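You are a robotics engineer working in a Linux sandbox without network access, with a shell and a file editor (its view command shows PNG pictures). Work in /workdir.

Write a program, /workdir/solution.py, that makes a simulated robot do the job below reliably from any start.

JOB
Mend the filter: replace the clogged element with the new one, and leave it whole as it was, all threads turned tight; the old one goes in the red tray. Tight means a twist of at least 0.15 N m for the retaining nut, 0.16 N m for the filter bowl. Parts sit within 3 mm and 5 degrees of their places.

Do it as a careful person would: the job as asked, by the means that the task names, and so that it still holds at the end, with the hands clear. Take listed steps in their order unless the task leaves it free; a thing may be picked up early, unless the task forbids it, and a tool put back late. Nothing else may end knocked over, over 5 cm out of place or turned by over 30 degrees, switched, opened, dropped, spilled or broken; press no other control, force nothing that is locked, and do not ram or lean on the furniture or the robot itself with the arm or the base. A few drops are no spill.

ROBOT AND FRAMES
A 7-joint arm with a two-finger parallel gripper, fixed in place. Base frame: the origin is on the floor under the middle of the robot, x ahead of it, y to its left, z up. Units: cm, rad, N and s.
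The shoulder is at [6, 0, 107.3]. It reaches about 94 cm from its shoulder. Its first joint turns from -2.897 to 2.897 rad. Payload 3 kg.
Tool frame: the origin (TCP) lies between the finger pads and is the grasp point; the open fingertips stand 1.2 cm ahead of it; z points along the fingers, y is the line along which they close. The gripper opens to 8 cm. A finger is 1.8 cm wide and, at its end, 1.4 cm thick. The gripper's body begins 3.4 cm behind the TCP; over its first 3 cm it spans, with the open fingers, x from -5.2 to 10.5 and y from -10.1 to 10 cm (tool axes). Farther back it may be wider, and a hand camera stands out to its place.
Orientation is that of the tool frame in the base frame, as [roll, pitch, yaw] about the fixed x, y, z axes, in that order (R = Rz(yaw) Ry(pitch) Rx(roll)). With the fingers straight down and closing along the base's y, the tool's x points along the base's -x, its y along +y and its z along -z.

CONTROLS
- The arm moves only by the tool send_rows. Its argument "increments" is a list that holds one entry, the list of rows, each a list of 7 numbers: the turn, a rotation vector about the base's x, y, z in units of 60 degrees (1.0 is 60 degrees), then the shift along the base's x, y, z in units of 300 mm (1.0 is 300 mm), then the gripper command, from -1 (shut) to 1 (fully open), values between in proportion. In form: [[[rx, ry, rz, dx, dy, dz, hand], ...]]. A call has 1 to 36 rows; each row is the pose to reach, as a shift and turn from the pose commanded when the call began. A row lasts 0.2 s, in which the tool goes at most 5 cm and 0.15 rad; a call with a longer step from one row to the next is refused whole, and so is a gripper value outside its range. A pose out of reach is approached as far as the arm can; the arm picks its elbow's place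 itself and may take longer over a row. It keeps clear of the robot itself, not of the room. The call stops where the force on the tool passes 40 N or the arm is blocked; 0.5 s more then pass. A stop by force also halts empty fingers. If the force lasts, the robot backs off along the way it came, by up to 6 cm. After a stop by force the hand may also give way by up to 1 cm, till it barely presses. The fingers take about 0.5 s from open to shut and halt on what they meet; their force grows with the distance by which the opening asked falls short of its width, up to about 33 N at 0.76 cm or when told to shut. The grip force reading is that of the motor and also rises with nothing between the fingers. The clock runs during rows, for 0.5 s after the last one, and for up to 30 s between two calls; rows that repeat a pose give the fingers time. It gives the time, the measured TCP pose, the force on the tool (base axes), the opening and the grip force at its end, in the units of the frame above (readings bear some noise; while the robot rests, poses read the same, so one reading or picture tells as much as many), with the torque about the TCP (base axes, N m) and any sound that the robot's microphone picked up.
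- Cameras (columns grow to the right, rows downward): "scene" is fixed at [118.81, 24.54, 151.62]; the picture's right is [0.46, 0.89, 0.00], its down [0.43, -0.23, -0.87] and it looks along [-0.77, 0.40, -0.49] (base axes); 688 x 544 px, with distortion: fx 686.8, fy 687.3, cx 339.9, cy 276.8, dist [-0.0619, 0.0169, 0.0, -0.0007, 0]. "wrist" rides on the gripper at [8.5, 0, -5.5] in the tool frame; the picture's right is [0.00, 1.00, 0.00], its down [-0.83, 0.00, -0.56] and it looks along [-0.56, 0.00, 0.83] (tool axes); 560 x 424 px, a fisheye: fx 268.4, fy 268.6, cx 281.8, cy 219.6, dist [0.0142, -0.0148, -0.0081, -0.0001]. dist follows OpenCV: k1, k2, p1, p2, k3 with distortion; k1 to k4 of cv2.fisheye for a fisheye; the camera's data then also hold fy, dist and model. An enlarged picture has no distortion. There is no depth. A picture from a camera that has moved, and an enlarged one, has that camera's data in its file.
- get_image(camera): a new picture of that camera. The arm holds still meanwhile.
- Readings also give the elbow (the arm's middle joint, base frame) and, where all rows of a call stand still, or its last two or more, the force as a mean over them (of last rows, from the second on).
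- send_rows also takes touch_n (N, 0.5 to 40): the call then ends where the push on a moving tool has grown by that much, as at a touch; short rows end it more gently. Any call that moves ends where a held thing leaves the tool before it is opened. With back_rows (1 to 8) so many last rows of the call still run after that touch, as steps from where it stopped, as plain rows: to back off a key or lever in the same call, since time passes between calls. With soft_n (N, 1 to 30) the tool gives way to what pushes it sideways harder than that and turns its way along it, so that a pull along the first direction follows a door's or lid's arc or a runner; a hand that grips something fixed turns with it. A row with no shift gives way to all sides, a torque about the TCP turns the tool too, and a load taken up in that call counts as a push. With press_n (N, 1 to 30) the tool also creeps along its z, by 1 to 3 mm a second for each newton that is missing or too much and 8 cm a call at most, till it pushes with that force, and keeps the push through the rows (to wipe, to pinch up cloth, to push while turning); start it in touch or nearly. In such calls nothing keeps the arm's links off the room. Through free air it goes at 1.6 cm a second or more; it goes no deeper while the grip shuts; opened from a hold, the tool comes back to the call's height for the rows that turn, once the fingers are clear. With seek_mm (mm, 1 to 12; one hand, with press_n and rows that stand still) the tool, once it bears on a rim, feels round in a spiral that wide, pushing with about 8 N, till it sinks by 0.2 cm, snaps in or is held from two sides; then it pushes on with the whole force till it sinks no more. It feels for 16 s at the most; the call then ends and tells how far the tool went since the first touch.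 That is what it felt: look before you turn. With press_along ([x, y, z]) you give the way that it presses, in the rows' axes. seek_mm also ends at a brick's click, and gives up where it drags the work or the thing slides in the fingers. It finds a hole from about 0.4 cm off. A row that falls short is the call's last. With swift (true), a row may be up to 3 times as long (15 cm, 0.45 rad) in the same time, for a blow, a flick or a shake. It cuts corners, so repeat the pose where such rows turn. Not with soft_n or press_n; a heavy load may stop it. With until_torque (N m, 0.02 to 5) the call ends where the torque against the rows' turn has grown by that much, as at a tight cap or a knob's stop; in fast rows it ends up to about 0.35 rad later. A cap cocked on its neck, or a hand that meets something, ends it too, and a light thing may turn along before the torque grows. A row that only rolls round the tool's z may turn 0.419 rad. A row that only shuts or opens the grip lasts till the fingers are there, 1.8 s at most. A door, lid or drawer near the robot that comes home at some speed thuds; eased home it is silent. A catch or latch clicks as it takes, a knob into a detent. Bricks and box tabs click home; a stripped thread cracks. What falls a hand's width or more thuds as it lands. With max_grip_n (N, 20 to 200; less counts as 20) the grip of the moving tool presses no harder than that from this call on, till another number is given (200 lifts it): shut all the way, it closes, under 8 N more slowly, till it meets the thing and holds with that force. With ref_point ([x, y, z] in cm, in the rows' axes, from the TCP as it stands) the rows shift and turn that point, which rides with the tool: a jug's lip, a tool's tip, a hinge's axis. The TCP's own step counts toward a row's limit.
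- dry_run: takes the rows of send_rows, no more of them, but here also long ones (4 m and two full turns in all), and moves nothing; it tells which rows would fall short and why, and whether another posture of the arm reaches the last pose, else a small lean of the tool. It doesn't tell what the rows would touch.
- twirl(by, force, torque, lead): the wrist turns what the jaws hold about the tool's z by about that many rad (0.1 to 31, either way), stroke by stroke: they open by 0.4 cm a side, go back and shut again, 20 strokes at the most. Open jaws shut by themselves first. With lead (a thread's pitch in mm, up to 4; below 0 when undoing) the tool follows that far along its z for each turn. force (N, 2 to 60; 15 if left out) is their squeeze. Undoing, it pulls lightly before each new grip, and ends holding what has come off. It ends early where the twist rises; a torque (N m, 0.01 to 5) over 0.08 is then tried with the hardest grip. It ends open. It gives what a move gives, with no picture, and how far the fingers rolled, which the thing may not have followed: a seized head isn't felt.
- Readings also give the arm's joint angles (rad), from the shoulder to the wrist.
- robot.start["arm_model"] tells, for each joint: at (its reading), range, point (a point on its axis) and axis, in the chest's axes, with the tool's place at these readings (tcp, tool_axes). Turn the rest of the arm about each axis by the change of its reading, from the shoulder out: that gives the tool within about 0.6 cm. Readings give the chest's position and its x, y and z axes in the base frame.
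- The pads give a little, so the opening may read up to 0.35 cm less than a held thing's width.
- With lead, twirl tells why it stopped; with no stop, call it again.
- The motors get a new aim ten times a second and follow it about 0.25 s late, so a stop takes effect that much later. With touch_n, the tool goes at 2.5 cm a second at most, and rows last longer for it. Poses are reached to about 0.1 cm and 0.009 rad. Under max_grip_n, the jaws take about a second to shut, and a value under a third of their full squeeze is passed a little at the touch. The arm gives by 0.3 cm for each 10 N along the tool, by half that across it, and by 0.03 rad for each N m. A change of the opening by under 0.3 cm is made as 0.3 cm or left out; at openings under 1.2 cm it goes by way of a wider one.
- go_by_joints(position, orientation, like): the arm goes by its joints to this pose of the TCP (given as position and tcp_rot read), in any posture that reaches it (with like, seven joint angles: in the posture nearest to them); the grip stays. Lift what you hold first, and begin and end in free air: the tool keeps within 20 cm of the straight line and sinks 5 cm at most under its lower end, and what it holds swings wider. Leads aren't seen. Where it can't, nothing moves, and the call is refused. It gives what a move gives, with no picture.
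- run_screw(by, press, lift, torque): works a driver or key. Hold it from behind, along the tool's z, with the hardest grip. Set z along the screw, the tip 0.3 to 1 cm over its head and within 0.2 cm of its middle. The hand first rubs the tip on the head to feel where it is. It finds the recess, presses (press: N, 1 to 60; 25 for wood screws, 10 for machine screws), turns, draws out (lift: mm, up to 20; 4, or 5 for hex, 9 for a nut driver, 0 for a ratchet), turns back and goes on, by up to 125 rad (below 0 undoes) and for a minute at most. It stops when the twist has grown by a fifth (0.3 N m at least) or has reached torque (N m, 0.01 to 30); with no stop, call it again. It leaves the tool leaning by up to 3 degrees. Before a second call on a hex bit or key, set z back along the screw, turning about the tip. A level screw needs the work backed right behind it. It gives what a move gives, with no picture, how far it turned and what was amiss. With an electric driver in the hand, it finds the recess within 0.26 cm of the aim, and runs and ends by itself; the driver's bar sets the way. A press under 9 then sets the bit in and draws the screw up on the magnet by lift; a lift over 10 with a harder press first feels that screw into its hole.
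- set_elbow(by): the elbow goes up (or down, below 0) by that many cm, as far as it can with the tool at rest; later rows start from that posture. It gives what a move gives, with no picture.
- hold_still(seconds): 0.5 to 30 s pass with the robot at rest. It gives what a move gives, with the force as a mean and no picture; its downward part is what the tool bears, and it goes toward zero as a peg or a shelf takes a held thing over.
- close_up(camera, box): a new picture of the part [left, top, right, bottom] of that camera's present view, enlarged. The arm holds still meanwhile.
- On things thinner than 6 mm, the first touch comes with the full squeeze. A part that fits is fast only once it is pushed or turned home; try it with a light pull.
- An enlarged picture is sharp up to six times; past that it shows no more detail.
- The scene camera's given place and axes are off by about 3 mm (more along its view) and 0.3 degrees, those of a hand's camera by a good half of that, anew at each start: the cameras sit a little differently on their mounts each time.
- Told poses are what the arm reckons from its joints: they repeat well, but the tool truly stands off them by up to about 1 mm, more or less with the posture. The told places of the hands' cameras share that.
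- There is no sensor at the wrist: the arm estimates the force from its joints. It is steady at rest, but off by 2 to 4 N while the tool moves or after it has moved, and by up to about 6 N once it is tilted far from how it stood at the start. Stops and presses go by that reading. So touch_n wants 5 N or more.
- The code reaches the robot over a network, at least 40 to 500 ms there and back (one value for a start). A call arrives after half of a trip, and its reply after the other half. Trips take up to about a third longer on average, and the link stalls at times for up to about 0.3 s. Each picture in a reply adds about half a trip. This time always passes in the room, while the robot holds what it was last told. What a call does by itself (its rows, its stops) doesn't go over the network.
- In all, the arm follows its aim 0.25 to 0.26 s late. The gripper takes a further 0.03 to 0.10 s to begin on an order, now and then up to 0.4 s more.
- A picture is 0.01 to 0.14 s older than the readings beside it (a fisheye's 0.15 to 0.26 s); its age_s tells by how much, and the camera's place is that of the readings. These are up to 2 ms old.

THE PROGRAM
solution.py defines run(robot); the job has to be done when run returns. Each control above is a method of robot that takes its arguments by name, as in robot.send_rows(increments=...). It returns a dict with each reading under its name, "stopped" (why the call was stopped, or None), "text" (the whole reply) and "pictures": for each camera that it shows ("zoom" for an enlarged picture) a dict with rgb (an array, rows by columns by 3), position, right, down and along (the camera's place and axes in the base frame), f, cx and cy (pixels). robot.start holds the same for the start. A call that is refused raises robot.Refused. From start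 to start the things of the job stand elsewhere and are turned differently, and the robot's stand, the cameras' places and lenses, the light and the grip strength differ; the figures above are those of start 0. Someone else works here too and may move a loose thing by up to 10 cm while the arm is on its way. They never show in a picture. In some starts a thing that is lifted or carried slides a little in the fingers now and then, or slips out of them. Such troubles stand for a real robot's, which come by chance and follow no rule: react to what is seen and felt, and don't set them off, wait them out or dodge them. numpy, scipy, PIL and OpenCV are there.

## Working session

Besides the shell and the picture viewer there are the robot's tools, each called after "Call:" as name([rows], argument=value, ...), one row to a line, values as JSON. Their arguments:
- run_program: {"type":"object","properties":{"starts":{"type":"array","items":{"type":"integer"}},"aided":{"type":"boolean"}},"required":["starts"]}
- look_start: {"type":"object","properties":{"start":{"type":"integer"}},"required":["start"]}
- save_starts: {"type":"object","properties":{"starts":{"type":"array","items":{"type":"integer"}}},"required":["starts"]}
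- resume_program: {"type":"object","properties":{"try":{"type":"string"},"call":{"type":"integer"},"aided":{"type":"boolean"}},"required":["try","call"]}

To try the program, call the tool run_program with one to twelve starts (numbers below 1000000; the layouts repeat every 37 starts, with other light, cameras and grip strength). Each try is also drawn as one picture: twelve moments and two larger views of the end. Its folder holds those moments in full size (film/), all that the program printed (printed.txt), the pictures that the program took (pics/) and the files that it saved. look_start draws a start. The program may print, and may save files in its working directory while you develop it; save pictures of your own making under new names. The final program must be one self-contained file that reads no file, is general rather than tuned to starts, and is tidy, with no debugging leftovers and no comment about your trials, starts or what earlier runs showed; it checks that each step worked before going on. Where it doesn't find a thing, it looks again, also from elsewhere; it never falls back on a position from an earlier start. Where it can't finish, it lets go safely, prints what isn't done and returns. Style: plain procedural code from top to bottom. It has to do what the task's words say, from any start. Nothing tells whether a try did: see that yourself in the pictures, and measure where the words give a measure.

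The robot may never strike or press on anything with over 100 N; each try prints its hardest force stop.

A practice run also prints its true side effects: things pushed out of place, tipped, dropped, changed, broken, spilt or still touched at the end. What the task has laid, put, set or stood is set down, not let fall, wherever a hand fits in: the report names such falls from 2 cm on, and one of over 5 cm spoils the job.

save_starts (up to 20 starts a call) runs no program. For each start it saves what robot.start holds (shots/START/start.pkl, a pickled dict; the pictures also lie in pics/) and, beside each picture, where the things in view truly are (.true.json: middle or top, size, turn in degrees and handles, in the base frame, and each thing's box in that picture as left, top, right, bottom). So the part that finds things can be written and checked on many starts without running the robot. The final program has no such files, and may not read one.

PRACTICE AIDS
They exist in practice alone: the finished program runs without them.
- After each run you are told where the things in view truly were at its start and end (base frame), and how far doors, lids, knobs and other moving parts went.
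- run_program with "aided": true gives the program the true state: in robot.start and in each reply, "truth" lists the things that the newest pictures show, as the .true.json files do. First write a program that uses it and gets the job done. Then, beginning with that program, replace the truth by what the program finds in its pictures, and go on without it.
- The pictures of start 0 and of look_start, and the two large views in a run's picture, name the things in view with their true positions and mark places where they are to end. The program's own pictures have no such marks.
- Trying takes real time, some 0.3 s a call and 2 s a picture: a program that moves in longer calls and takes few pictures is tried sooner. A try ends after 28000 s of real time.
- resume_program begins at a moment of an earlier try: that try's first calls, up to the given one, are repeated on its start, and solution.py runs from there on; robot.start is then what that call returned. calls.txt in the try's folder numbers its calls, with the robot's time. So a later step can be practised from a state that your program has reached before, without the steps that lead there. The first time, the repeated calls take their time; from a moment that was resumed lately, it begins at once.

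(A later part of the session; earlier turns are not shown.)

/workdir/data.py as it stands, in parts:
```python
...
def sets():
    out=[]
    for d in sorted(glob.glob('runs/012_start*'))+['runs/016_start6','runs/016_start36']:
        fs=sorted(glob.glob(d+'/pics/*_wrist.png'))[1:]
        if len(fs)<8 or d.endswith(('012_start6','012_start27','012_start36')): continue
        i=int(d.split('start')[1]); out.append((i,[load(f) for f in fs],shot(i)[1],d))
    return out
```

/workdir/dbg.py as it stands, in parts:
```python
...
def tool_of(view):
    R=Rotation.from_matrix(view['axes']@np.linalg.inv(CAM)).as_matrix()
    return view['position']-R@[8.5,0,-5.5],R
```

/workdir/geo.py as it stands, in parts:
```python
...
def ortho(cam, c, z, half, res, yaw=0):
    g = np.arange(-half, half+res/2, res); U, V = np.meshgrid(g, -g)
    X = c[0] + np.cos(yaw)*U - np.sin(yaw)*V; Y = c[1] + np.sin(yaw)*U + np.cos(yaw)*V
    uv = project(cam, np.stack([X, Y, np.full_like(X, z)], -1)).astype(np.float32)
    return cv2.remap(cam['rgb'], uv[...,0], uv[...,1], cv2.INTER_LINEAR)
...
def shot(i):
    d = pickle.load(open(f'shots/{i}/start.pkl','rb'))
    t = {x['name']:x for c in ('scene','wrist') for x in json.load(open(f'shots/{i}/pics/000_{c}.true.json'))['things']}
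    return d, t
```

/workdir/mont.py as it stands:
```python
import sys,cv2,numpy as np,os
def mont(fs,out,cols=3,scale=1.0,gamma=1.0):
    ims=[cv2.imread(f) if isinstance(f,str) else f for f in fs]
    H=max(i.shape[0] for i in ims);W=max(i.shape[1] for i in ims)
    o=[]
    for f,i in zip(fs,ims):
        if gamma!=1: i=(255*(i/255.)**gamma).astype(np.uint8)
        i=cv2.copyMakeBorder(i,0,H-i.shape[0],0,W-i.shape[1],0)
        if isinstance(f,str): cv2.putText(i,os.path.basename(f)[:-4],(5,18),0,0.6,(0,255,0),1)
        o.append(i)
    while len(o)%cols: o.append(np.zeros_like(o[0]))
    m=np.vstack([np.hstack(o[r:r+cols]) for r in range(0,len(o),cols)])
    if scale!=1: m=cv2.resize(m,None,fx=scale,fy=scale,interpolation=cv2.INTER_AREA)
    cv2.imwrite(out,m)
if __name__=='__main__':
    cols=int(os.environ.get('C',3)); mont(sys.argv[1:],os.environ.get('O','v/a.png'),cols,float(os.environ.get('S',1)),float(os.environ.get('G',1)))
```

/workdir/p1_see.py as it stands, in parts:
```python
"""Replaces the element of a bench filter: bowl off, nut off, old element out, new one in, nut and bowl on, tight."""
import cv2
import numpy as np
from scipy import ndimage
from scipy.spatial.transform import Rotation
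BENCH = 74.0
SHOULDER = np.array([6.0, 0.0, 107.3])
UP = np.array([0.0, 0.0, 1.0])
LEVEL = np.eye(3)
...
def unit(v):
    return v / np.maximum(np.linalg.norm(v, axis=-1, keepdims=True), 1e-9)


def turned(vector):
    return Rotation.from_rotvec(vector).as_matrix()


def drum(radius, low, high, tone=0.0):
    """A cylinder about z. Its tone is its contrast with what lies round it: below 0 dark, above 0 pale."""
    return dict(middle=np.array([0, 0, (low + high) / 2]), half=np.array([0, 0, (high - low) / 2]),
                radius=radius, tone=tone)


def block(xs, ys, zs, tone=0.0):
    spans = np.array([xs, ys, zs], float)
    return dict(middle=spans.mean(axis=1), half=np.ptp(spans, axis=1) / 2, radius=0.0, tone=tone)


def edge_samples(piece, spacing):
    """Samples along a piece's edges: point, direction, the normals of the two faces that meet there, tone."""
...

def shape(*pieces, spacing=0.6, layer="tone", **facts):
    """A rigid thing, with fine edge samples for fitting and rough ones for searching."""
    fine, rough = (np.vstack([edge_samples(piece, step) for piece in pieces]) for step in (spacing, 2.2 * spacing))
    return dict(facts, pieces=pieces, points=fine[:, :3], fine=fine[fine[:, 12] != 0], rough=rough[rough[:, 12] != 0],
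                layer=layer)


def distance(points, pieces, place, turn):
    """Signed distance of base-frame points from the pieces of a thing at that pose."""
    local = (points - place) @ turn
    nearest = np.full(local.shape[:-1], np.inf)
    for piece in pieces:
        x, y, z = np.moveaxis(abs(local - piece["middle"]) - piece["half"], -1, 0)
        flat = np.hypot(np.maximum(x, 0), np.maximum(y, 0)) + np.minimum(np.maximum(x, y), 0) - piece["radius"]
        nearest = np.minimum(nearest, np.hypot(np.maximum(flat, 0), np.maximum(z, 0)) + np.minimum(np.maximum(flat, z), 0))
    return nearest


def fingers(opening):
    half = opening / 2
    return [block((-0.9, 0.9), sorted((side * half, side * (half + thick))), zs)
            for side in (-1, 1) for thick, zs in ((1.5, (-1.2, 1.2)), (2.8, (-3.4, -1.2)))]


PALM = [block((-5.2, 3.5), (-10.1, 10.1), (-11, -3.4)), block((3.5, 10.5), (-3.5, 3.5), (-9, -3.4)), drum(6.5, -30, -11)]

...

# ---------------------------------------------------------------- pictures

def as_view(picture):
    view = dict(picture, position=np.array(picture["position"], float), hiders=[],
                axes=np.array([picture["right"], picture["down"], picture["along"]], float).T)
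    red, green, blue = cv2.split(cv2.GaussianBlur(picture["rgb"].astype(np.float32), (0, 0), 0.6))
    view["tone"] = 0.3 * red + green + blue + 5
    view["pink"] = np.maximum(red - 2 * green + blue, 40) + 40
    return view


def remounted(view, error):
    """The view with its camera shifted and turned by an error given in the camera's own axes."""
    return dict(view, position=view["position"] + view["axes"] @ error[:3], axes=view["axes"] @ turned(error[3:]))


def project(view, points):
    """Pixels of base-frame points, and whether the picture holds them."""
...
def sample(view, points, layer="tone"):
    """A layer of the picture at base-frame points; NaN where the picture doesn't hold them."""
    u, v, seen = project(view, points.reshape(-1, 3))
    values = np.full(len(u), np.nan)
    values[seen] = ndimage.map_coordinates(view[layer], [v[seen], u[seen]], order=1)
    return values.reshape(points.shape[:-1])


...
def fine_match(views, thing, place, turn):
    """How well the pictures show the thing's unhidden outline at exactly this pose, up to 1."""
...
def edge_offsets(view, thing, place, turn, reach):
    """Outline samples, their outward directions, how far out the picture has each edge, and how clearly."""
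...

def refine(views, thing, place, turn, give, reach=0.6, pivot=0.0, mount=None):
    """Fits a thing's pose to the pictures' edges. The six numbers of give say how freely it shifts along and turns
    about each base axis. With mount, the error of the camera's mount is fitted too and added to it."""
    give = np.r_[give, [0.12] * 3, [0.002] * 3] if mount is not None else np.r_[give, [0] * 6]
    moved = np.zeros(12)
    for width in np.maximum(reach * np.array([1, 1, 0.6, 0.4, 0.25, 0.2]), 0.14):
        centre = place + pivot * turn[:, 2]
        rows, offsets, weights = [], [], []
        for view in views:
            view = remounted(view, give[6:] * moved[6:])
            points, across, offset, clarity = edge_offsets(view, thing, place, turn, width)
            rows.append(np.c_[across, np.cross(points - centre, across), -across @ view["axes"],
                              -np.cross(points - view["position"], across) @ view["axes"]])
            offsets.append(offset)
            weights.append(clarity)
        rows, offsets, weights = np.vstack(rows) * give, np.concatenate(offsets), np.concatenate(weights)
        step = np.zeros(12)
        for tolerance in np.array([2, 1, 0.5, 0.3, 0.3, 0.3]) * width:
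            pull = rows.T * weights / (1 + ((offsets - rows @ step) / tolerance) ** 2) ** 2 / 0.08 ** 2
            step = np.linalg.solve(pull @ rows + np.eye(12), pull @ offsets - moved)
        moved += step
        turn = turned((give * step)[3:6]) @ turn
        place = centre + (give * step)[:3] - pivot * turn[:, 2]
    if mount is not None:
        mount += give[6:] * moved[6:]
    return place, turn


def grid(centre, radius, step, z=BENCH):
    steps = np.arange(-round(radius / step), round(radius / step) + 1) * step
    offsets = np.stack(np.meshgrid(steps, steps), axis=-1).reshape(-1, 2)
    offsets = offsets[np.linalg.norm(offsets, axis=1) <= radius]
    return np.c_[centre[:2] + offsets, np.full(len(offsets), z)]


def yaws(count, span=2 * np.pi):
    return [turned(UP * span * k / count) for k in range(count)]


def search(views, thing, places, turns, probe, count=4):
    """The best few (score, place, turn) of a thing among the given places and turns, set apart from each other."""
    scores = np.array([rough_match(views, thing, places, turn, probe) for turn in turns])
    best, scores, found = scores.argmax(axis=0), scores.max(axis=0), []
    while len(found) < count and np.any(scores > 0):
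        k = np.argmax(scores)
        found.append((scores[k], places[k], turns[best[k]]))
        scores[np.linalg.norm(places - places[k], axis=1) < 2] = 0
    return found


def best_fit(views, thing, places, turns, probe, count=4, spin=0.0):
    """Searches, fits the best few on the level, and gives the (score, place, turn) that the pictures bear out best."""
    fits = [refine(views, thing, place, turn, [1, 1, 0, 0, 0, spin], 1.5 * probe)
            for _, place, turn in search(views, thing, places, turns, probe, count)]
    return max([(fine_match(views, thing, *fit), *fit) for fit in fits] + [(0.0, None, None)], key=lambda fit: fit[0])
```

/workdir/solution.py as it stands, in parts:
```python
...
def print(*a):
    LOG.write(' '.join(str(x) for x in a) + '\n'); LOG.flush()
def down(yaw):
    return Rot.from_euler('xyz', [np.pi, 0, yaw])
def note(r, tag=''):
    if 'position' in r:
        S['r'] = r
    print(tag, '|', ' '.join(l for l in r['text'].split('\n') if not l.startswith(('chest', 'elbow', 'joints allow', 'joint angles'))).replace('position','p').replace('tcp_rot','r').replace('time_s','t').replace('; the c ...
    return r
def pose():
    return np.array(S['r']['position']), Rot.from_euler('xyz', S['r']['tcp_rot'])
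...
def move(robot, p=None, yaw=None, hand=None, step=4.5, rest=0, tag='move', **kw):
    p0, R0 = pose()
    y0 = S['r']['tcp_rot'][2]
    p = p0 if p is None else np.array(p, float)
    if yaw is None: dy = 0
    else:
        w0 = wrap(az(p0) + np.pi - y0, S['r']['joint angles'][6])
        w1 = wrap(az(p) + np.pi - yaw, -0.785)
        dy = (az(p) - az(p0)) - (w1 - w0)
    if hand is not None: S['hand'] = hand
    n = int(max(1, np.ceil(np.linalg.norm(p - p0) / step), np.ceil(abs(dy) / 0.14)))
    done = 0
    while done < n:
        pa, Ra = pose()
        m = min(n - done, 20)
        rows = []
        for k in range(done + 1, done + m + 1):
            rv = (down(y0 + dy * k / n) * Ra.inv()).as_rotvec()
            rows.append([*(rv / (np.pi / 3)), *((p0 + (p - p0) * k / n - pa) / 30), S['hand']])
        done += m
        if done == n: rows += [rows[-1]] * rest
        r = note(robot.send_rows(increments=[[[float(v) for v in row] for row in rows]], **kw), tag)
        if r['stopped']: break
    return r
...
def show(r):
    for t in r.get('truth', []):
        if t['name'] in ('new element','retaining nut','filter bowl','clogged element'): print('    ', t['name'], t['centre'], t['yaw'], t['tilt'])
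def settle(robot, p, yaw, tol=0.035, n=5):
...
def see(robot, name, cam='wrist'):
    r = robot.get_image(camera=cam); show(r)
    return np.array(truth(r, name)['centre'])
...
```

View /workdir/v/a.png

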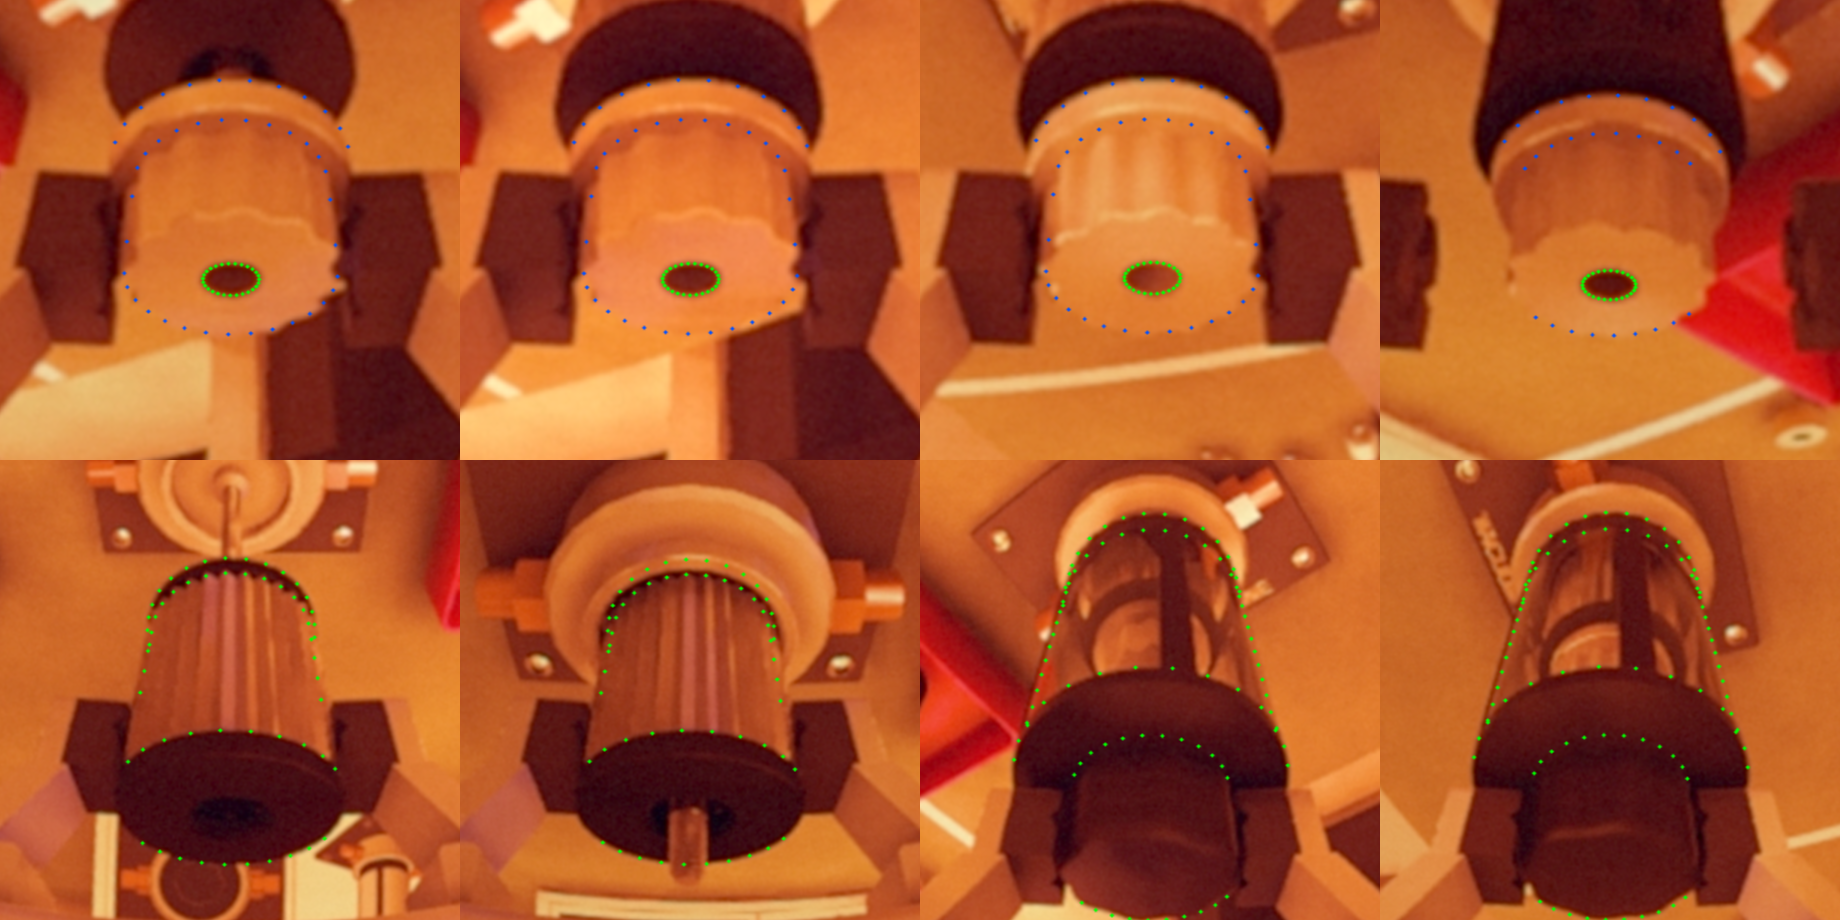

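```bash
cd /workdir; python3 - <<'EOF'
s=open('p1_see.py').read()
a=s.index('def shape(*pieces'); b=s.index('def distance(')
s=s[:a]+'''def shape(*pieces, origin=0.0, spacing=0.6, layer="tone", **facts):
    """A rigid thing, its origin so high over its foot, with fine edge samples to fit and rough ones to search."""
    pieces = [dict(piece, middle=piece["middle"] - origin * UP) for piece in pieces]
    fine, rough = (np.vstack([edge_samples(piece, step) for piece in pieces]) for step in (spacing, 2.2 * spacing))
    return dict(facts, pieces=pieces, origin=origin, layer=layer, points=fine[:, :3],
                fine=fine[fine[:, 12] != 0], rough=rough[rough[:, 12] != 0])


'''+s[b:]
a=s.index('PALM = ['); b=s.index('# ---------------------------------------------------------------- pictures')
s=s[:a]+'''PALM = shape(block((-5.2, 3.5), (-10.1, 10.1), (-11, -3.4)), block((3.5, 10.5), (-3.5, 3.5), (-9, -3.4)),
             drum(6.5, -30, -11), spacing=2)
PLATE = block((-6, 6), (-5, 5), (0, 0.6), -0.25)
FILTER = shape(PLATE, drum(3.57, 3.0, 3.1, 0.25), drum(2.89, 3.2, 12.05, -0.25), drum(1.65, 12.05, 14.2, -0.25))
BOARD_LEAN = turned([-0.49, 0, 0])

# Of a part: width is where the fingers take it; grip and side_grip are how far from its middle along its axis they
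# take it standing and lying; rests are the (tilt, height of its middle) in which it can lie on the bench; seat is
# the height of its middle over the bench when fitted; thread is how much higher it sits before it is screwed down.
THINGS = {
    "head": shape(PLATE, drum(3.57, 0.6, 3.2), block((-5.8, 5.8), (-0.9, 0.9), (0.6, 2.8)), drum(0.3, 3.2, 9.6)),
    "tray": shape(block((-5.5, 5.5), (-5.5, 5.5), (0, 3.5), 0.25), layer="pink"),
    "board": shape(block((-21, 21), (0, 0.3), (0, 30), 0.15), *[block((-21, 21), (0, 0.3), (z, z)) for z in range(2, 30, 2)],
                   spacing=1.2),
    "bowl": shape(drum(2.87, 0, 1.3, -0.25), drum(2.8, 1.3, 8.4, -0.1), drum(2.89, 8.4, 8.85, -0.35),
                  drum(1.63, 8.85, 11, -0.2), origin=5.5, width=3.3, grip=5.0, side_grip=5.0,
                  rests=[(0, 5.5), (np.pi / 2, 2.88)], seat=8.7, thread=0.55, pitch=2),
    "nut": shape(drum(1.58, 0, 0.35, 0.15), drum(1.25, 0.35, 1.8, 0.1), drum(0.33, 1.8, 1.8, -0.2), origin=0.9,
                 width=2.5, grip=1.0, side_grip=0.5, rests=[(0, 0.9), (np.pi, 0.9), (1.78, 1.42)],
                 seat=9.3, thread=0.7, pitch=1),
    "old element": shape(drum(1.98, 0, 5.2, -0.4), origin=2.6, width=3.95, grip=1.7, side_grip=0.0,
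                         rests=[(0, 2.6), (np.pi / 2, 1.98)], seat=5.8, thread=0.0),
    "new element": shape(drum(1.98, 0, 0.4, -0.25), drum(1.85, 0.4, 4.8, -0.08), drum(1.98, 4.8, 5.2, -0.45), origin=2.6,
                         width=3.95, grip=1.7, side_grip=1.4, rests=[(0, 2.6), (np.pi / 2, 1.98)], seat=5.8, thread=0.0),
}


'''+s[b:]
a=s.index('def refine('); b=s.index('def grid(')
s=s[:a]+'''def refine(views, thing, place, turn, give, reach, axes=LEVEL, mount=None):
    """Fits a thing's pose to the pictures' edges. The six numbers of give say how freely it shifts along and turns
    about each of the axes. With mount, the error of the camera's mount is fitted too and added to it."""
    give = np.r_[give, [0.12] * 3, [0.002] * 3] if mount is not None else np.r_[give, [0] * 6]
    moved = np.zeros(12)
    for width in np.maximum(reach * np.array([1, 1, 0.6, 0.4, 0.25, 0.2]), 0.14):
        rows, offsets, weights = [], [], []
        for view in views:
            view = remounted(view, give[6:] * moved[6:])
            points, across, offset, clarity = edge_offsets(view, thing, place, turn, width)
            rows.append(np.c_[across @ axes, np.cross(points - place, across) @ axes, -across @ view["axes"],
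                              -np.cross(points - view["position"], across) @ view["axes"]])
            offsets.append(offset)
            weights.append(clarity)
        rows, offsets, weights = np.vstack(rows) * give, np.concatenate(offsets), np.concatenate(weights)
        step = np.zeros(12)
        for tolerance in np.array([2, 1, 0.5, 0.3, 0.3, 0.3]) * width:
            pull = rows.T * weights / (1 + ((offsets - rows @ step) / tolerance) ** 2) ** 2 / 0.08 ** 2
            step = np.linalg.solve(pull @ rows + np.eye(12), pull @ offsets - moved)
        moved += step
        place, turn = place + axes @ (give * step)[:3], turned(axes @ (give * step)[3:6]) @ turn
    if mount is not None:
        mount += give[6:] * moved[6:]
    return place, turn


'''+s[b:]
a=s.index('def best_fit(')
s=s[:a]+'''def best_of(fits):
    return max([(0.0, None, None), *fits], key=lambda fit: fit[0])


def best_fit(views, thing, places, turns, probe, give, count=4, axes=LEVEL):
    """Searches, fits the best few, and gives the (score, place, turn) that the pictures bear out best."""
    fits = [refine(views, thing, place, turn, give, 1.5 * probe, axes)
            for _, place, turn in search(views, thing, places, turns, probe, count)]
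    return best_of((fine_match(views, thing, *fit), *fit) for fit in fits)
'''
s=s.replace("scores[np.linalg.norm(places - places[k], axis=1) < 2] = 0","scores[np.linalg.norm(places - places[k], axis=1) < 4 * probe] = 0")
open('p1_see.py','w').write(s)
EOF
cat > p2_arm.py <<'EOF'


# ---------------------------------------------------------------- the arm

class Trouble(Exception):
    """The job can't go on."""


class Slipped(Exception):
    """The part has left the fingers."""


now = {}      # the robot, its last reply, the pose and opening last asked for, the held part, the camera's mount error
where = {}    # name: (place, turn) of each thing that isn't in the fingers


def call(control, **arguments):
    now["reply"] = getattr(now["robot"], control)(**arguments)
    now["aim"] = tool_pose()
    return now["reply"]["stopped"] or ""


def tool_pose():
    return np.array(now["reply"]["position"], float), Rotation.from_euler("xyz", now["reply"]["tcp_rot"]).as_matrix()


def wrapped(angle, middle=0.0):
    return (angle - middle + np.pi) % (2 * np.pi) - np.pi + middle


def bearing(place):
    return np.arctan2(place[1] - SHOULDER[1], place[0] - SHOULDER[0])


def at_bearing(angle, radius, z):
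    return np.array([SHOULDER[0] + radius * np.cos(angle), SHOULDER[1] + radius * np.sin(angle), z])


def drawn_in(place, radius, z):
    """The place at height z, no farther from the shoulder than the radius."""
    return at_bearing(bearing(place), min(np.linalg.norm((place - SHOULDER)[:2]), radius), z)


def pointing_down(place, roll):
    """The tool's turn with the fingers straight down at that place and the last joint near that angle."""
    return turned(UP * (bearing(place) + np.pi - roll)) @ np.diag([1.0, -1.0, -1.0])


def wrist_roll(place, turn):
    outward = unit((place - 21 * turn[:, 2] - SHOULDER) * [1, 1, 0])
    return wrapped(np.arctan2(outward @ turn[:, 1], -outward @ turn[:, 0]), -0.8)


def stretch(place, turn):
    """How far the wrist is from the shoulder; the straight arm makes 71.9 cm."""
    x, y, z = (place - SHOULDER) @ turn
    return np.hypot(np.hypot(x, y) - 8.8, z - 20.7)


def swing(start, end):
    """The shortest rotation vector that takes one direction into another."""
    normal = np.cross(start, end)
    return unit(normal) * np.arctan2(np.linalg.norm(normal), start @ end)


def poses_between(start, end, step):
    """Tool poses, one a row, on the straight line; the wrist rolls the way that stays inside its range."""
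    leans = [swing(-UP, turn[:, 2]) for _, turn in (start, end)]
    level = [turned(-lean) @ turn for lean, (_, turn) in zip(leans, (start, end))]
    yaw = [np.arctan2(turn[1, 0], turn[0, 0]) for turn in level]
    rolled = wrapped(wrist_roll(*start), now["reply"]["joint angles"][6])
    spin = wrapped(yaw[1] - yaw[0])
    if abs(spin) > 0.1:
        spin = wrapped(spin, rolled - wrist_roll(*end) + bearing(end[0]) - bearing(start[0]))
    count = int(max(np.linalg.norm(end[0] - start[0]) / step, (abs(spin) + np.linalg.norm(leans[1] - leans[0])) / 0.13)) + 1
    return [(start[0] + share * (end[0] - start[0]),
             turned(leans[0] + share * (leans[1] - leans[0])) @ turned(UP * share * spin) @ level[0])
            for share in np.arange(1, count + 1) / count]


def move(place=None, turn=None, step=3.0, **guards):
    """Moves the tool in a straight line. Gives True if a touch ended the move."""
    end = (now["aim"][0] if place is None else place, now["aim"][1] if turn is None else turn)
    poses = poses_between(now["aim"], end, step) + [end]
    for first in range(0, len(poses), 22):
        (place, turn), batch = now["aim"], poses[first:first + 22]
        rows = [[*Rotation.from_matrix(to_turn @ turn.T).as_rotvec() / (np.pi / 3), *(to_place - place) / 30,
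                 now["opening"] / 4 - 1] for to_place, to_turn in batch]
        stopped = call("send_rows", increments=[np.array(rows).tolist()], **guards)
        if now["held"] and ("left the tool" in stopped or now["reply"]["opening"] < 1.5):
            raise Slipped
        if stopped and "touch_n" in guards:
            line = unit(batch[-1][0] - place)
            if "as much as was asked" in stopped:
                now["aim"] = (place + line * ((now["aim"][0] - place) @ line), turn)
            return True
        if stopped or np.linalg.norm(now["aim"][0] - batch[-1][0]) > 1:
            raise Trouble(f"the arm didn't get where it was sent ({stopped or 'out of reach'})")
        if "out of reach" not in now["reply"]["text"]:
            now["aim"] = batch[-1]
    return False


def set_opening(width):
    now["opening"] = float(np.clip(width, 0, 8))
    move()


def by_joints(place, turn, like):
    """Goes to a pose in the posture nearest to these joint angles. Gives False if there is no way there."""
    try:
        stopped = call("go_by_joints", position=place.tolist(), like=[float(angle) for angle in like],
                       orientation=Rotation.from_matrix(turn).as_euler("xyz").tolist())
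    except now["robot"].Refused:
        return False
    if stopped:
        raise Trouble(f"the arm was stopped on its way ({stopped})")
    now["aim"] = (place, turn)
    return True


def face(goal):
    """Brings the arm, elbow up, high in front of the goal. If the robot's mast is in the way, the arm first backs
    away from it, folds up and swings past it."""
    heading = bearing(goal)
    ready = at_bearing(heading, 55, 110)
    for _ in range(5):
        if by_joints(ready, pointing_down(ready, 0), [heading, 0.1, 0, 1.9, 0, 1.2, 0]):
            return
        here = bearing(SHOULDER + (now["aim"][0] - SHOULDER) * [1, 1, 0])
        folds = [np.clip(wrapped(here, heading), -2.8, 2.8), heading]
        if not all(by_joints(at_bearing(angle, 14, 135), pointing_down(at_bearing(angle, 14, 135), 0),
                             [angle, -1.1, 0, 2.1, 0, 2.1, 0]) for angle in folds):
            away = 0.3 * np.sign(wrapped(here - heading))
            place, turn = now["aim"]
            by_joints(SHOULDER + turned(UP * away) @ (place - SHOULDER), turned(UP * away) @ turn,
                      np.array(now["reply"]["joint angles"]) + [away, 0, 0, 0, 0, 0, 0])
    raise Trouble("the arm finds no way to the bench")


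# ---------------------------------------------------------------- room for the hand

def points_of(name):
    place, turn = where[name]
    return place + THINGS[name]["points"] @ turn.T


def obstacles(*left_out):
    return np.vstack([points_of(name) for name in where if name not in left_out] + [np.zeros((1, 3))])


def held_pose(place, turn):
    """The held part's pose when the tool has this one."""
    _, offset, twist = now["held"]
    return place + turn @ offset, turn @ twist


def lowest(turn):
    """How far the hand and what it holds reach below the TCP."""
    points = [PALM["points"], [[x, 0, 1.2] for x in (-0.9, 0.9)]]
    if now["held"]:
        name, offset, twist = now["held"]
        points.append(offset + THINGS[name]["points"] @ twist.T)
    return -np.min(np.vstack(points) @ turn[2])


def awkwardness(place, turn, opening, points):
    """A cost of a tool pose: infinite if the hand doesn't fit or reach, and low if it is upright with room round it."""
    roll, reach = wrist_roll(place, turn), stretch(place, turn)
    over_bench = place[2] + np.min(PALM["points"] @ turn[2]) - BENCH
    if reach > 71.4 or not -3.35 < roll < 1.7 or over_bench < 0.4:
        return np.inf
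    near = np.vstack([points[np.linalg.norm(points - place, axis=1) < 24], np.zeros(3)])
    palm_room = distance(near, PALM["pieces"], place, turn).min()
    finger_room = distance(near, fingers(opening), place, turn).min()
    if palm_room < 0.5 or finger_room < 0.05:
        return np.inf
    crowding = np.sum(distance(now["clutter"], PALM["pieces"], place, turn) < 1)
    return ((np.arccos(min(1, -turn[2, 2])) / 0.3) ** 2 + max(0, 3.5 - palm_room) ** 2 + 2 * max(0, 1 - finger_room)
            + 2 * max(0, 1.5 - over_bench) + max(0, reach - 70) + 0.1 * crowding + 0.03 * (roll + 0.8) ** 2)


def travel(place, turn):
    """Takes the hand, and what it holds, up over everything on the bench and across, to stand over that pose."""
    start, facing = now["aim"]
    top = max([BENCH + 10] + [points_of(name)[:, 2].max() for name in where if name != "board"])
    path = poses_between((start, facing), (place, turn), 2.0)
    height = max(top + (0.7 if now["held"] else 2.0) + max(lowest(way) for _, way in path + [(start, facing)]), place[2])
    board = points_of("board") if "board" in where else np.zeros((1, 3))
    while height < 104 and min(distance(board, PALM["pieces"], np.r_[spot[:2], height], way).min() for spot, way in path) < 1.5:
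        height += 1
    pace = 1.5 if now["held"] else 3.5
    if height > start[2]:
        move(np.r_[start[:2], height], step=pace)
    move(np.r_[place[:2], height], turn, step=pace)
EOF
cat > p3_find.py <<'EOF'


# ---------------------------------------------------------------- finding things

SURE = 0.5


def look():
    """A picture from the hand's camera, which knows what the fingers hide."""
    view = remounted(as_view(now["robot"].get_image(camera="wrist")["pictures"]["wrist"]), now["mount"])
    view["fingers"] = [(fingers(now["reply"]["opening"]), *tool_pose())]
    view["held"] = [(THINGS[now["held"][0]]["pieces"], *held_pose(*tool_pose()))] if now["held"] else []
    return view


def seeing(name, views):
    """The views with everything noted that may hide the named thing."""
    others = [(THINGS[other]["pieces"], *where[other]) for other in where if other not in (name, "tray", "board")]
    in_hand = now["held"] and now["held"][0] == name
    return [dict(view, hiders=others + view["fingers"] + ([] if in_hand else view["held"])) for view in views]


def look_round(centre, z=104.0):
    """Four pictures from over a place, with the hand turned a quarter further for each."""
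    place = drawn_in(centre, 75 if z > 96 else 78, z)
    rolls = [1.4, 0, -1.4, -2.8] if now["reply"]["joint angles"][6] > -0.7 else [-2.8, -1.4, 0, 1.4]
    views = []
    for roll in rolls:
        travel(place, pointing_down(place, roll))
        views.append(look())
    return views


def likely_filters(view):
    """Where a picture from afar suggests that the filter stands, the likeliest place first."""
    places = grid(SHOULDER, 92, 0.8)
    places = places[project(view, places)[2] & (np.linalg.norm((places - SHOULDER)[:, :2], axis=1) > 30)]
    bowls = search([view], THINGS["bowl"], places + THINGS["bowl"]["seat"] * UP, [LEVEL], 0.7, 25)
    fits = [best_of(search([view], FILTER, grid(place, 1.1, 0.5), yaws(18, np.pi), 0.5, 1)) for _, place, _ in bowls]
    return [place for score, place, _ in sorted(fits, key=lambda fit: -fit[0]) if score > 0.2]


def find_filter():
    """Finds the filter, and measures on its plate how the hand's camera is mounted. Gives the pictures from above."""
    tried = []
    for attempt in range(9):
        scene = as_view(now["robot"].get_image(camera="scene")["pictures"]["scene"])
        guesses = likely_filters(scene)[:3] + [at_bearing(angle, 62, BENCH) for angle in (1.2, 0.6, 0, 1.8, -0.6, -1.2)]
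        guess = next(guess for guess in guesses if all(np.linalg.norm(guess - place) > 5 for place in tried))
        tried.append(guess)
        face(guess)
        views = look_round(guess)
        score, place, turn = best_fit(seeing("head", views), FILTER, grid(guess, 20 if attempt else 4, 0.5),
                                      yaws(24, np.pi), 0.4, [1, 1, 0, 0, 0, 0.1])
        if score > SURE:
            break
    else:
        raise Trouble("the filter isn't to be found")
    where.update({name: (place + THINGS[name]["seat"] * UP, LEVEL) for name in ("bowl", "nut", "old element")})
    if np.linalg.norm(place - guess) > 4:
        views = look_round(place)
    both = seeing("head", views + look_round(place, 93.0))
    place, turn = refine(both, THINGS["head"], place, turn, [1, 1, 0.03, 0, 0, 0.1], 0.5, mount=now["mount"])
    where["head"] = (place, turn if turn[:, 1] @ (place - SHOULDER) > 0 else turn @ turned(UP * np.pi))
    return [remounted(view, now["mount"]) for view in views]


def find_board(views):
    """Notes the instruction board that leans behind the filter, if there is one."""
    place, turn = where["head"]
    turns = [turned(UP * angle) @ turn @ BOARD_LEAN for angle in np.arange(-0.6, 0.61, 0.06)]
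    score, *pose = best_of(search(views, THINGS["board"], grid(place + 21 * turn[:, 1], 20, 1.3), turns, 1.1, 1))
    if score > SURE:
        where["board"] = refine(seeing("board", views), THINGS["board"], *pose, [1, 1, 0, 0, 0, 0.1], 1.5)


def map_bench(views):
    """Notes where the bench isn't bare for other reasons than the things of the job."""
    steps = np.arange(-42, 42.1, 0.5)
    cells = np.stack([*np.meshgrid(steps, steps), np.zeros((len(steps),) * 2)], axis=-1) + where["head"][0]
    bare = np.zeros(cells.shape[:2], bool)
    for view in views:
        tone = np.log(sample(view, cells))
        tone = np.nan_to_num(tone - np.nanmedian(tone[np.linalg.norm(cells - where["head"][0], axis=-1) < 17]), nan=9)
        bare |= (abs(tone) < 0.45) & (ndimage.maximum_filter(tone, 3) - ndimage.minimum_filter(tone, 3) < 0.18)
    for name in where:
        bare |= distance(cells + UP, THINGS[name]["pieces"], *where[name]) < 3
    now["taken"] = cells[~bare]
    bulky = ndimage.binary_opening(~bare, np.ones((7, 7)))
    now["clutter"] = cells[::2, ::2][bulky[::2, ::2]] + 8 * UP


def on_filter(name):
    return name in where and np.linalg.norm((where[name][0] - where["head"][0])[:2]) < 1


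def is_upright(name):
    return where[name][1][2, 2] > 0.94


def spot_part(name, views, centre, radius):
    """The best (score, place, turn) of a part on the filter or within the radius, in any way that it can rest."""
    thing, views, axis = THINGS[name], seeing(name, views), where["head"][0]
    spots = grid(centre, radius, 0.5)
    for other in where:
        if other not in (name, "tray"):
            spots = spots[distance(spots + 1.5 * UP, THINGS[other]["pieces"], *where[other]) > 1]
    if len(now["taken"]):
        spots = spots[spatial.cKDTree(now["taken"]).query(spots)[0] > 0.4]
    fits = []
    if name != "new element" or not on_filter("old element"):
        heights = thing["seat"] + np.arange(0, thing["thread"] + 0.7, 0.2)
        fits.append(best_fit(views, thing, axis + heights[:, None] * UP, [LEVEL], 0.25, [0.2, 0.2, 0.3, 0.03, 0.03, 0], 1))
    for tilt, height in thing["rests"]:
        lying = 0 < tilt < np.pi
        turns = [spin @ turned([tilt, 0, 0]) for spin in yaws(24 if lying else 1)]
        fits.append(best_fit(views, thing, spots + height * UP, turns, 0.35, [1, 1, 0.15, 0.02, 0.02, 0.2 * lying]))
        if best_of(fits)[0] > 0.7:
            break
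    return best_of(fits)


def spot_tray(views, centre, radius):
    return best_fit(seeing("tray", views), THINGS["tray"], grid(centre, radius, 1.0), yaws(6, np.pi / 2), 0.9,
                    [1, 1, 0, 0, 0, 0.3], 1)


def find(name, centre, views=None):
    """Looks for the tray or a part from over the place where it should be, then from other places."""
    where.pop(name, None)
    axis, turn = where["head"]
    for k, over in enumerate([centre, axis, axis + 18 * turn[:, 0], axis - 14 * turn[:, 0], axis - 12 * turn[:, 1]]):
        if k or not views:
            views = look_round(over)
        radius = 18 if k == 0 and np.linalg.norm((over - axis)[:2]) > 1 else 32
        score, *pose = spot_tray(views, over, radius) if name == "tray" else spot_part(name, views, over, radius)
        if score > SURE:
            where[name] = tuple(pose)
            return
    raise Trouble(f"the {name} isn't to be found")


def track(name, view, radius=1.0):
    """Measures anew, in one picture, a thing that should be near its last place. Gives False if it isn't there."""
    place, turn = where[name]
    if name == "tray":
        score, *pose = spot_tray([view], place, 12)
    else:
        spin = 0.02 if name == "head" else 0.15 * (abs(turn[2, 2]) < 0.7)
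        score, *pose = best_fit(seeing(name, [view]), THINGS[name], grid(place, radius, 0.2, place[2]), [turn], 0.22,
                                [1, 1, 0, 0, 0, spin], 1)
    if score > 0.8 * SURE:
        where[name] = tuple(pose)
    return score > 0.8 * SURE


def height_on_filter(name, view):
    """Measures how far a part on the filter is over its seat. Gives None if the picture doesn't show it there."""
    thing = THINGS[name]
    seat = where["head"][0] + thing["seat"] * UP
    score, place, turn = best_fit(seeing(name, [view]), thing, seat + np.arange(-0.3, 1.6, 0.1)[:, None] * UP, [LEVEL],
                                  0.18, [0.03, 0.03, 0.5, 0, 0, 0], 1)
    if score < 0.8 * SURE:
        return None
    where[name] = (np.r_[seat[:2], place[2]], turn)
    return place[2] - seat[2]


def measure_held(view):
    """Measures how the held part sits between the fingers, where it may have slid or swung."""
    name, offset, twist = now["held"]
    thing, views = THINGS[name], seeing(name, [view])
    tcp, tool = tool_pose()
    give = [0.3, 0.05, 0.3, 0.015, 0.08, 0.015]
    place, turn = refine(views, thing, tcp + tool @ offset, tool @ twist, give, 0.25, tool)
    fits = [(fine_match(views, thing, place, turn) + 0.08, place, turn)]
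    shifts = grid(np.zeros(3), 1.6, 0.2, 0)[:, [0, 2, 1]]
    for angle in np.arange(-0.42, 0.43, 0.07):
        swung = tool @ turned([0, angle, 0])
        fits += search(views, thing, tcp + swung @ offset + shifts @ tool.T, [swung @ twist], 0.2, 1)
    for _, place, turn in sorted(fits[1:], key=lambda fit: -fit[0])[:3]:
        place, turn = refine(views, thing, place, turn, give, 0.3, tool)
        fits.append((fine_match(views, thing, place, turn), place, turn))
    score, place, turn = best_of(fits[:1] + fits[-3:])
    if score > 0.8 * SURE:
        now["held"] = (name, (place - tcp) @ tool, tool.T @ turn)
EOF
sed -i 's/^from scipy import ndimage/from scipy import ndimage, spatial/' p1_see.py
cat > p4_job.py <<'EOF'


# ---------------------------------------------------------------- handling parts

def grips(name):
    """Tool poses that take a part across its width, with the part's pose as it is then thought of."""
    thing, (place, turn) = THINGS[name], where[name]
    standing = abs(turn[2, 2]) > 0.7
    ends = [turn, turn @ np.diag([1.0, -1.0, -1.0])] if "element" in name and not standing else [turn]
    for end in ends:
        sideways = unit(np.cross(UP, end[:, 2]))
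        for closing in [spin[:, 0] for spin in yaws(24)] if standing else [sideways, -sideways]:
            for lean in np.radians(np.arange(-50, 51, 5)):
                along = turned(closing * lean) @ -UP
                tcp = place + (thing["grip"] * UP if standing else thing["side_grip"] * end[:, 2])
                tcp[2] = max(tcp[2], points_floor(name) + 1.2 * np.cos(lean) + 0.9 * abs(np.sin(lean)) + 0.25)
                yield tcp, np.c_[np.cross(closing, along), closing, along], end


def points_floor(name):
    return points_of(name)[:, 2].min()


def placings(offset, twist, target, tilt):
    """Tool poses that put a part, held like this, at the target with its axis at that tilt."""
    for spin in yaws(24):
        turn = spin @ turned([tilt, 0, 0]) @ twist.T
        turn = turn if tilt == 0 else max((spin @ turned([tilt, 0, 0]) @ roll @ twist.T for roll in yaws(72)),
                                          key=lambda way: -way[2, 2])
        yield target - turn @ offset, turn


def best_placing(name, offset, twist, target, tilt):
    points, opening = obstacles(name), THINGS[name]["width"] + 1.5
    roll = now["reply"]["joint angles"][6]
    return min(((awkwardness(tcp, turn, opening, points) + 0.05 * abs(wrist_roll(tcp, turn) - roll), tcp, turn)
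                for tcp, turn in placings(offset, twist, target, tilt)), key=lambda option: option[0])


def best_grip(name, target, tilt, barred):
    """The easiest grip on a part from which the hand can also put it at the target."""
    points, place = obstacles(name), where[name][0]
    options = [(awkwardness(tcp, turn, THINGS[name]["width"] + 2.4, points)
                + sum(5 * max(0, np.trace(turn.T @ other) - 2) for other in barred), tcp, turn, end)
               for tcp, turn, end in grips(name)]
    best = (np.inf, None, None, None)
    for cost, tcp, turn, end in sorted(options, key=lambda option: option[0])[:60]:
        if cost < best[0]:
            cost += best_placing(name, (place - tcp) @ turn, turn.T @ end, target, tilt)[0]
            best = min(best, (cost, tcp, turn, end), key=lambda option: option[0])
    return best[1:]


def rise():
    """Lifts the open hand straight up till the fingers are over whatever stood between them."""
    place, turn = now["aim"]
    move(place + (lowest(turn) + 2.5) * UP)


def reach_round(name, tcp, turn):
    """Brings the open fingers round a part, looking at it again at each stage. Gives "there", "gone" or "blocked"."""
    offset = tcp - where[name][0]
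    over = points_of(name)[:, 2].max() + 2.3 - tcp[2]
    set_opening(THINGS[name]["width"] + 2.4)
    travel(tcp + over * UP, turn)
    for height in (over + 3, over, 0, 0):
        view = look()
        if on_filter(name):
            track("head", view)
            if height_on_filter(name, view) is None:
                return "gone"
        elif not track(name, view):
            return "gone"
        goal = where[name][0] + offset + height * UP
        move(np.r_[goal[:2], now["aim"][0][2]])
        if goal[2] < now["aim"][0][2] - 0.15 and move(goal, step=0.5, touch_n=7):
            return "blocked"
    return "there"


def take_hold(name):
    """Notes the part as held if the fingers stand at its width."""
    width = THINGS[name]["width"]
    if not width - 0.5 < now["reply"]["opening"] < width + 0.8:
        return False
    (place, turn), (tcp, tool) = where.pop(name), tool_pose()
    now["held"] = (name, (place - tcp) @ tool * [1, 0, 1], tool.T @ turn)
    return True


def pick(name, target, tilt=0.0):
    """Takes hold of a loose part in a way that lets it be put at the target."""
    barred = []
    for _ in range(6):
        tcp, turn, end = best_grip(name, target, tilt, barred)
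        if tcp is None:
            raise Trouble(f"the hand can't get at the {name}")
        where[name] = (where[name][0], end)
        outcome = reach_round(name, tcp, turn)
        if outcome == "there":
            set_opening(0)
            if take_hold(name):
                return
            set_opening(THINGS[name]["width"] + 2.4)
        if outcome != "gone":
            barred.append(turn)
        rise()
        find(name, where[name][0])
    raise Trouble(f"the {name} can't be taken hold of")


def line_up(target, tilt):
    """Measures the held part and shifts and tips it till its axis stands over the target."""
    for _ in range(3):
        view = look()
        measure_held(view)
        if np.linalg.norm((target - where["head"][0])[:2]) < 1 and track("head", view):
            target = np.r_[where["head"][0][:2], target[2]]
        tcp, tool = tool_pose()
        place, turn = held_pose(tcp, tool)
        tip = swing(turn[:, 2], UP) * (tilt == 0)
        shift = (target - place) * [1, 1, 0]
        if np.linalg.norm(shift) < 0.06 and np.linalg.norm(tip) < 0.03:
            break
        tip *= np.linalg.norm(tip) > 0.025
        move(now["aim"][0] + shift + (turned(tip) - LEVEL) @ (tcp - place), turned(tip) @ now["aim"][1])
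    return target


def lower(target):
    """Lowers the held part till it bears on something. Gives how far over the target that is."""
    for _ in range(2):
        gap = held_pose(*tool_pose())[0][2] - target[2]
        if gap > 1.2 and move(now["aim"][0] - (gap - 0.9) * UP, step=0.5, touch_n=7):
            break
        gap = held_pose(*tool_pose())[0][2] - target[2]
        if move(now["aim"][0] - (gap + 0.7) * UP, step=0.15, touch_n=5.5):
            break
    return held_pose(*tool_pose())[0][2] - target[2]


def let_go():
    name = now["held"][0]
    where[name] = held_pose(*tool_pose())
    now["held"] = None
    set_opening(now["reply"]["opening"] + 1.5)


def carry_over(target, tilt):
    name, offset, twist = now["held"]
    cost, tcp, turn = best_placing(name, offset, twist, target, tilt)
    if cost == np.inf:
        raise Trouble(f"the hand has no room to put the {name} down")
    travel(tcp, turn)


def free_spot(name, shunned):
    """A bare place near the filter, in easy reach and away from the bench's front, with room round it."""
    axis, turn = where["head"]
    spots = grid(axis, 20, 1.0)
    spots = spots[(np.linalg.norm((spots - SHOULDER)[:, :2], axis=1) < 76) & ((spots - axis) @ turn[:, 1] > -10.5)]
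    points = obstacles(name)
    room = spatial.cKDTree(np.vstack([points[points[:, 2] < 90], *shunned])[:, :2]).query(spots[:, :2])[0]
    room = np.minimum(room, spatial.cKDTree(now["taken"]).query(spots)[0] + 1)
    worth = np.minimum(room, 9) - 0.15 * np.linalg.norm(spots - axis, axis=1) + 0.2 * np.minimum((spots - axis) @ turn[:, 1], -3)
    return spots[np.argmax(worth)] + THINGS[name]["origin"] * UP


def after_slip():
    """Finds the part that has left the fingers."""
    name, place = now["held"][0], held_pose(*tool_pose())[0]
    now["held"] = None
    set_opening(8)
    call("hold_still", seconds=2)
    find(name, place)


def put_aside():
    """Stands the held part on a free place of the bench."""
    name, shunned = now["held"][0], []
    for _ in range(4):
        target = free_spot(name, shunned)
        carry_over(target, 0)
        line_up(target, 0)
        if lower(target) < 0.7:
            let_go()
            rise()
            if not track(name, look()):
                find(name, target)
            return
        shunned.append(target)
    raise Trouble(f"there is no free place for the {name}")


# ---------------------------------------------------------------- the steps of the job

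def reach_on_filter(name):
    """Brings the open fingers round a part on the filter, upright and on the filter's axis."""
    for _ in range(3):
        tcp = where[name][0] + THINGS[name]["grip"] * UP
        outcome = reach_round(name, tcp, pointing_down(tcp, -0.8))
        if outcome == "there":
            return True
        rise()
        find(name, where["head"][0])
        if not on_filter(name):
            return False
    raise Trouble(f"the hand can't get at the {name}")


def unscrew(name):
    """Turns a part off its thread and keeps hold of it. Gives False if it isn't in the fingers then."""
    thing, stopped, start = THINGS[name], "", tool_pose()[0]
    for _ in range(6):
        stopped = call("twirl", by=-30, force=30, lead=-thing["pitch"], torque=0.8)
        if stopped:
            break
    where[name] = (where[name][0] + (tool_pose()[0][2] - start[2]) * UP, LEVEL)
    now["opening"] = 0.0
    if "come off" in stopped and take_hold(name):
        return True
    set_opening(thing["width"] + 2.4)
    rise()
    find(name, where["head"][0])
    return False


def take_off(name):
    """Unscrews the bowl or the nut and stands it on the bench."""
    for _ in range(5):
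        try:
            if reach_on_filter(name) and unscrew(name):
                put_aside()
        except Slipped:
            after_slip()
        if not on_filter(name):
            return
    raise Trouble(f"the {name} doesn't come off")


def tray_target(tilt):
    height = dict(THINGS["old element"]["rests"])[tilt]
    return drawn_in(where["tray"][0], 79.2, BENCH + 0.4 + height)


def in_tray(name):
    place, turn = where["tray"]
    return abs((where[name][0] - place) @ turn)[:2].max() < 3.8 and points_floor(name) < BENCH + 1


def discard_old_element():
    name = "old element"
    for _ in range(5):
        try:
            tilt = 0 if abs(where[name][1][2, 2]) > 0.7 else np.pi / 2
            pick(name, tray_target(tilt), tilt)
            for _ in range(4):
                target = tray_target(tilt)
                carry_over(target, tilt)
                line_up(target, tilt)
                if not track("tray", look()):
                    find("tray", target)
                elif np.linalg.norm(tray_target(tilt) - target) < 0.5:
                    if lower(target) < 0.7:
                        break
            else:
                raise Trouble("the old element can't be lowered into the tray")
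            let_go()
            rise()
            view = look()
            if not track(name, view):
                find(name, target)
            if in_tray(name):
                return
        except Slipped:
            after_slip()
    raise Trouble("the old element doesn't stay in the tray")


def seat(name):
    """Lowers the held part onto the filter till it rests on its seat or at the start of its thread."""
    thing = THINGS[name]
    target = where["head"][0] + (thing["seat"] + thing["thread"]) * UP
    carry_over(target, 0)
    for _ in range(4):
        target = line_up(target, 0)
        clear = now["aim"][0][2]
        gap = held_pose(*tool_pose())[0][2] - target[2]
        if gap < 2 or not move(now["aim"][0] - (gap - 1.2) * UP, step=0.5, touch_n=7):
            target = line_up(target, 0)
            if lower(target) < 0.2:
                return True
        move(np.r_[now["aim"][0][:2], clear], step=1.0)
    return False


def put_on(name):
    """Brings a part from the bench onto the filter and checks that it sits there."""
    thing = THINGS[name]
    for _ in range(5):
        try:
            pick(name, where["head"][0] + (thing["seat"] + thing["thread"]) * UP)
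            if not seat(name):
                put_aside()
                continue
            let_go()
            rise()
            view = look()
            track("head", view)
            height = height_on_filter(name, view)
            if height is not None and height < thing["thread"] + 0.3:
                return
            find(name, where["head"][0])
        except Slipped:
            after_slip()
    raise Trouble(f"the {name} doesn't go onto the filter")


def screw_down(name):
    """Turns a part that stands on its thread till it is tight. Gives True if it then sits on its seat."""
    thing = THINGS[name]
    for _ in range(7):
        if not reach_on_filter(name):
            return False
        stopped = call("twirl", by=30, force=30, lead=thing["pitch"], torque=0.25)
        set_opening(thing["width"] + 2.4)
        rise()
        view = look()
        track("head", view)
        height = height_on_filter(name, view)
        if "rose to the torque" in stopped:
            return height is not None and height < 0.2
    return False


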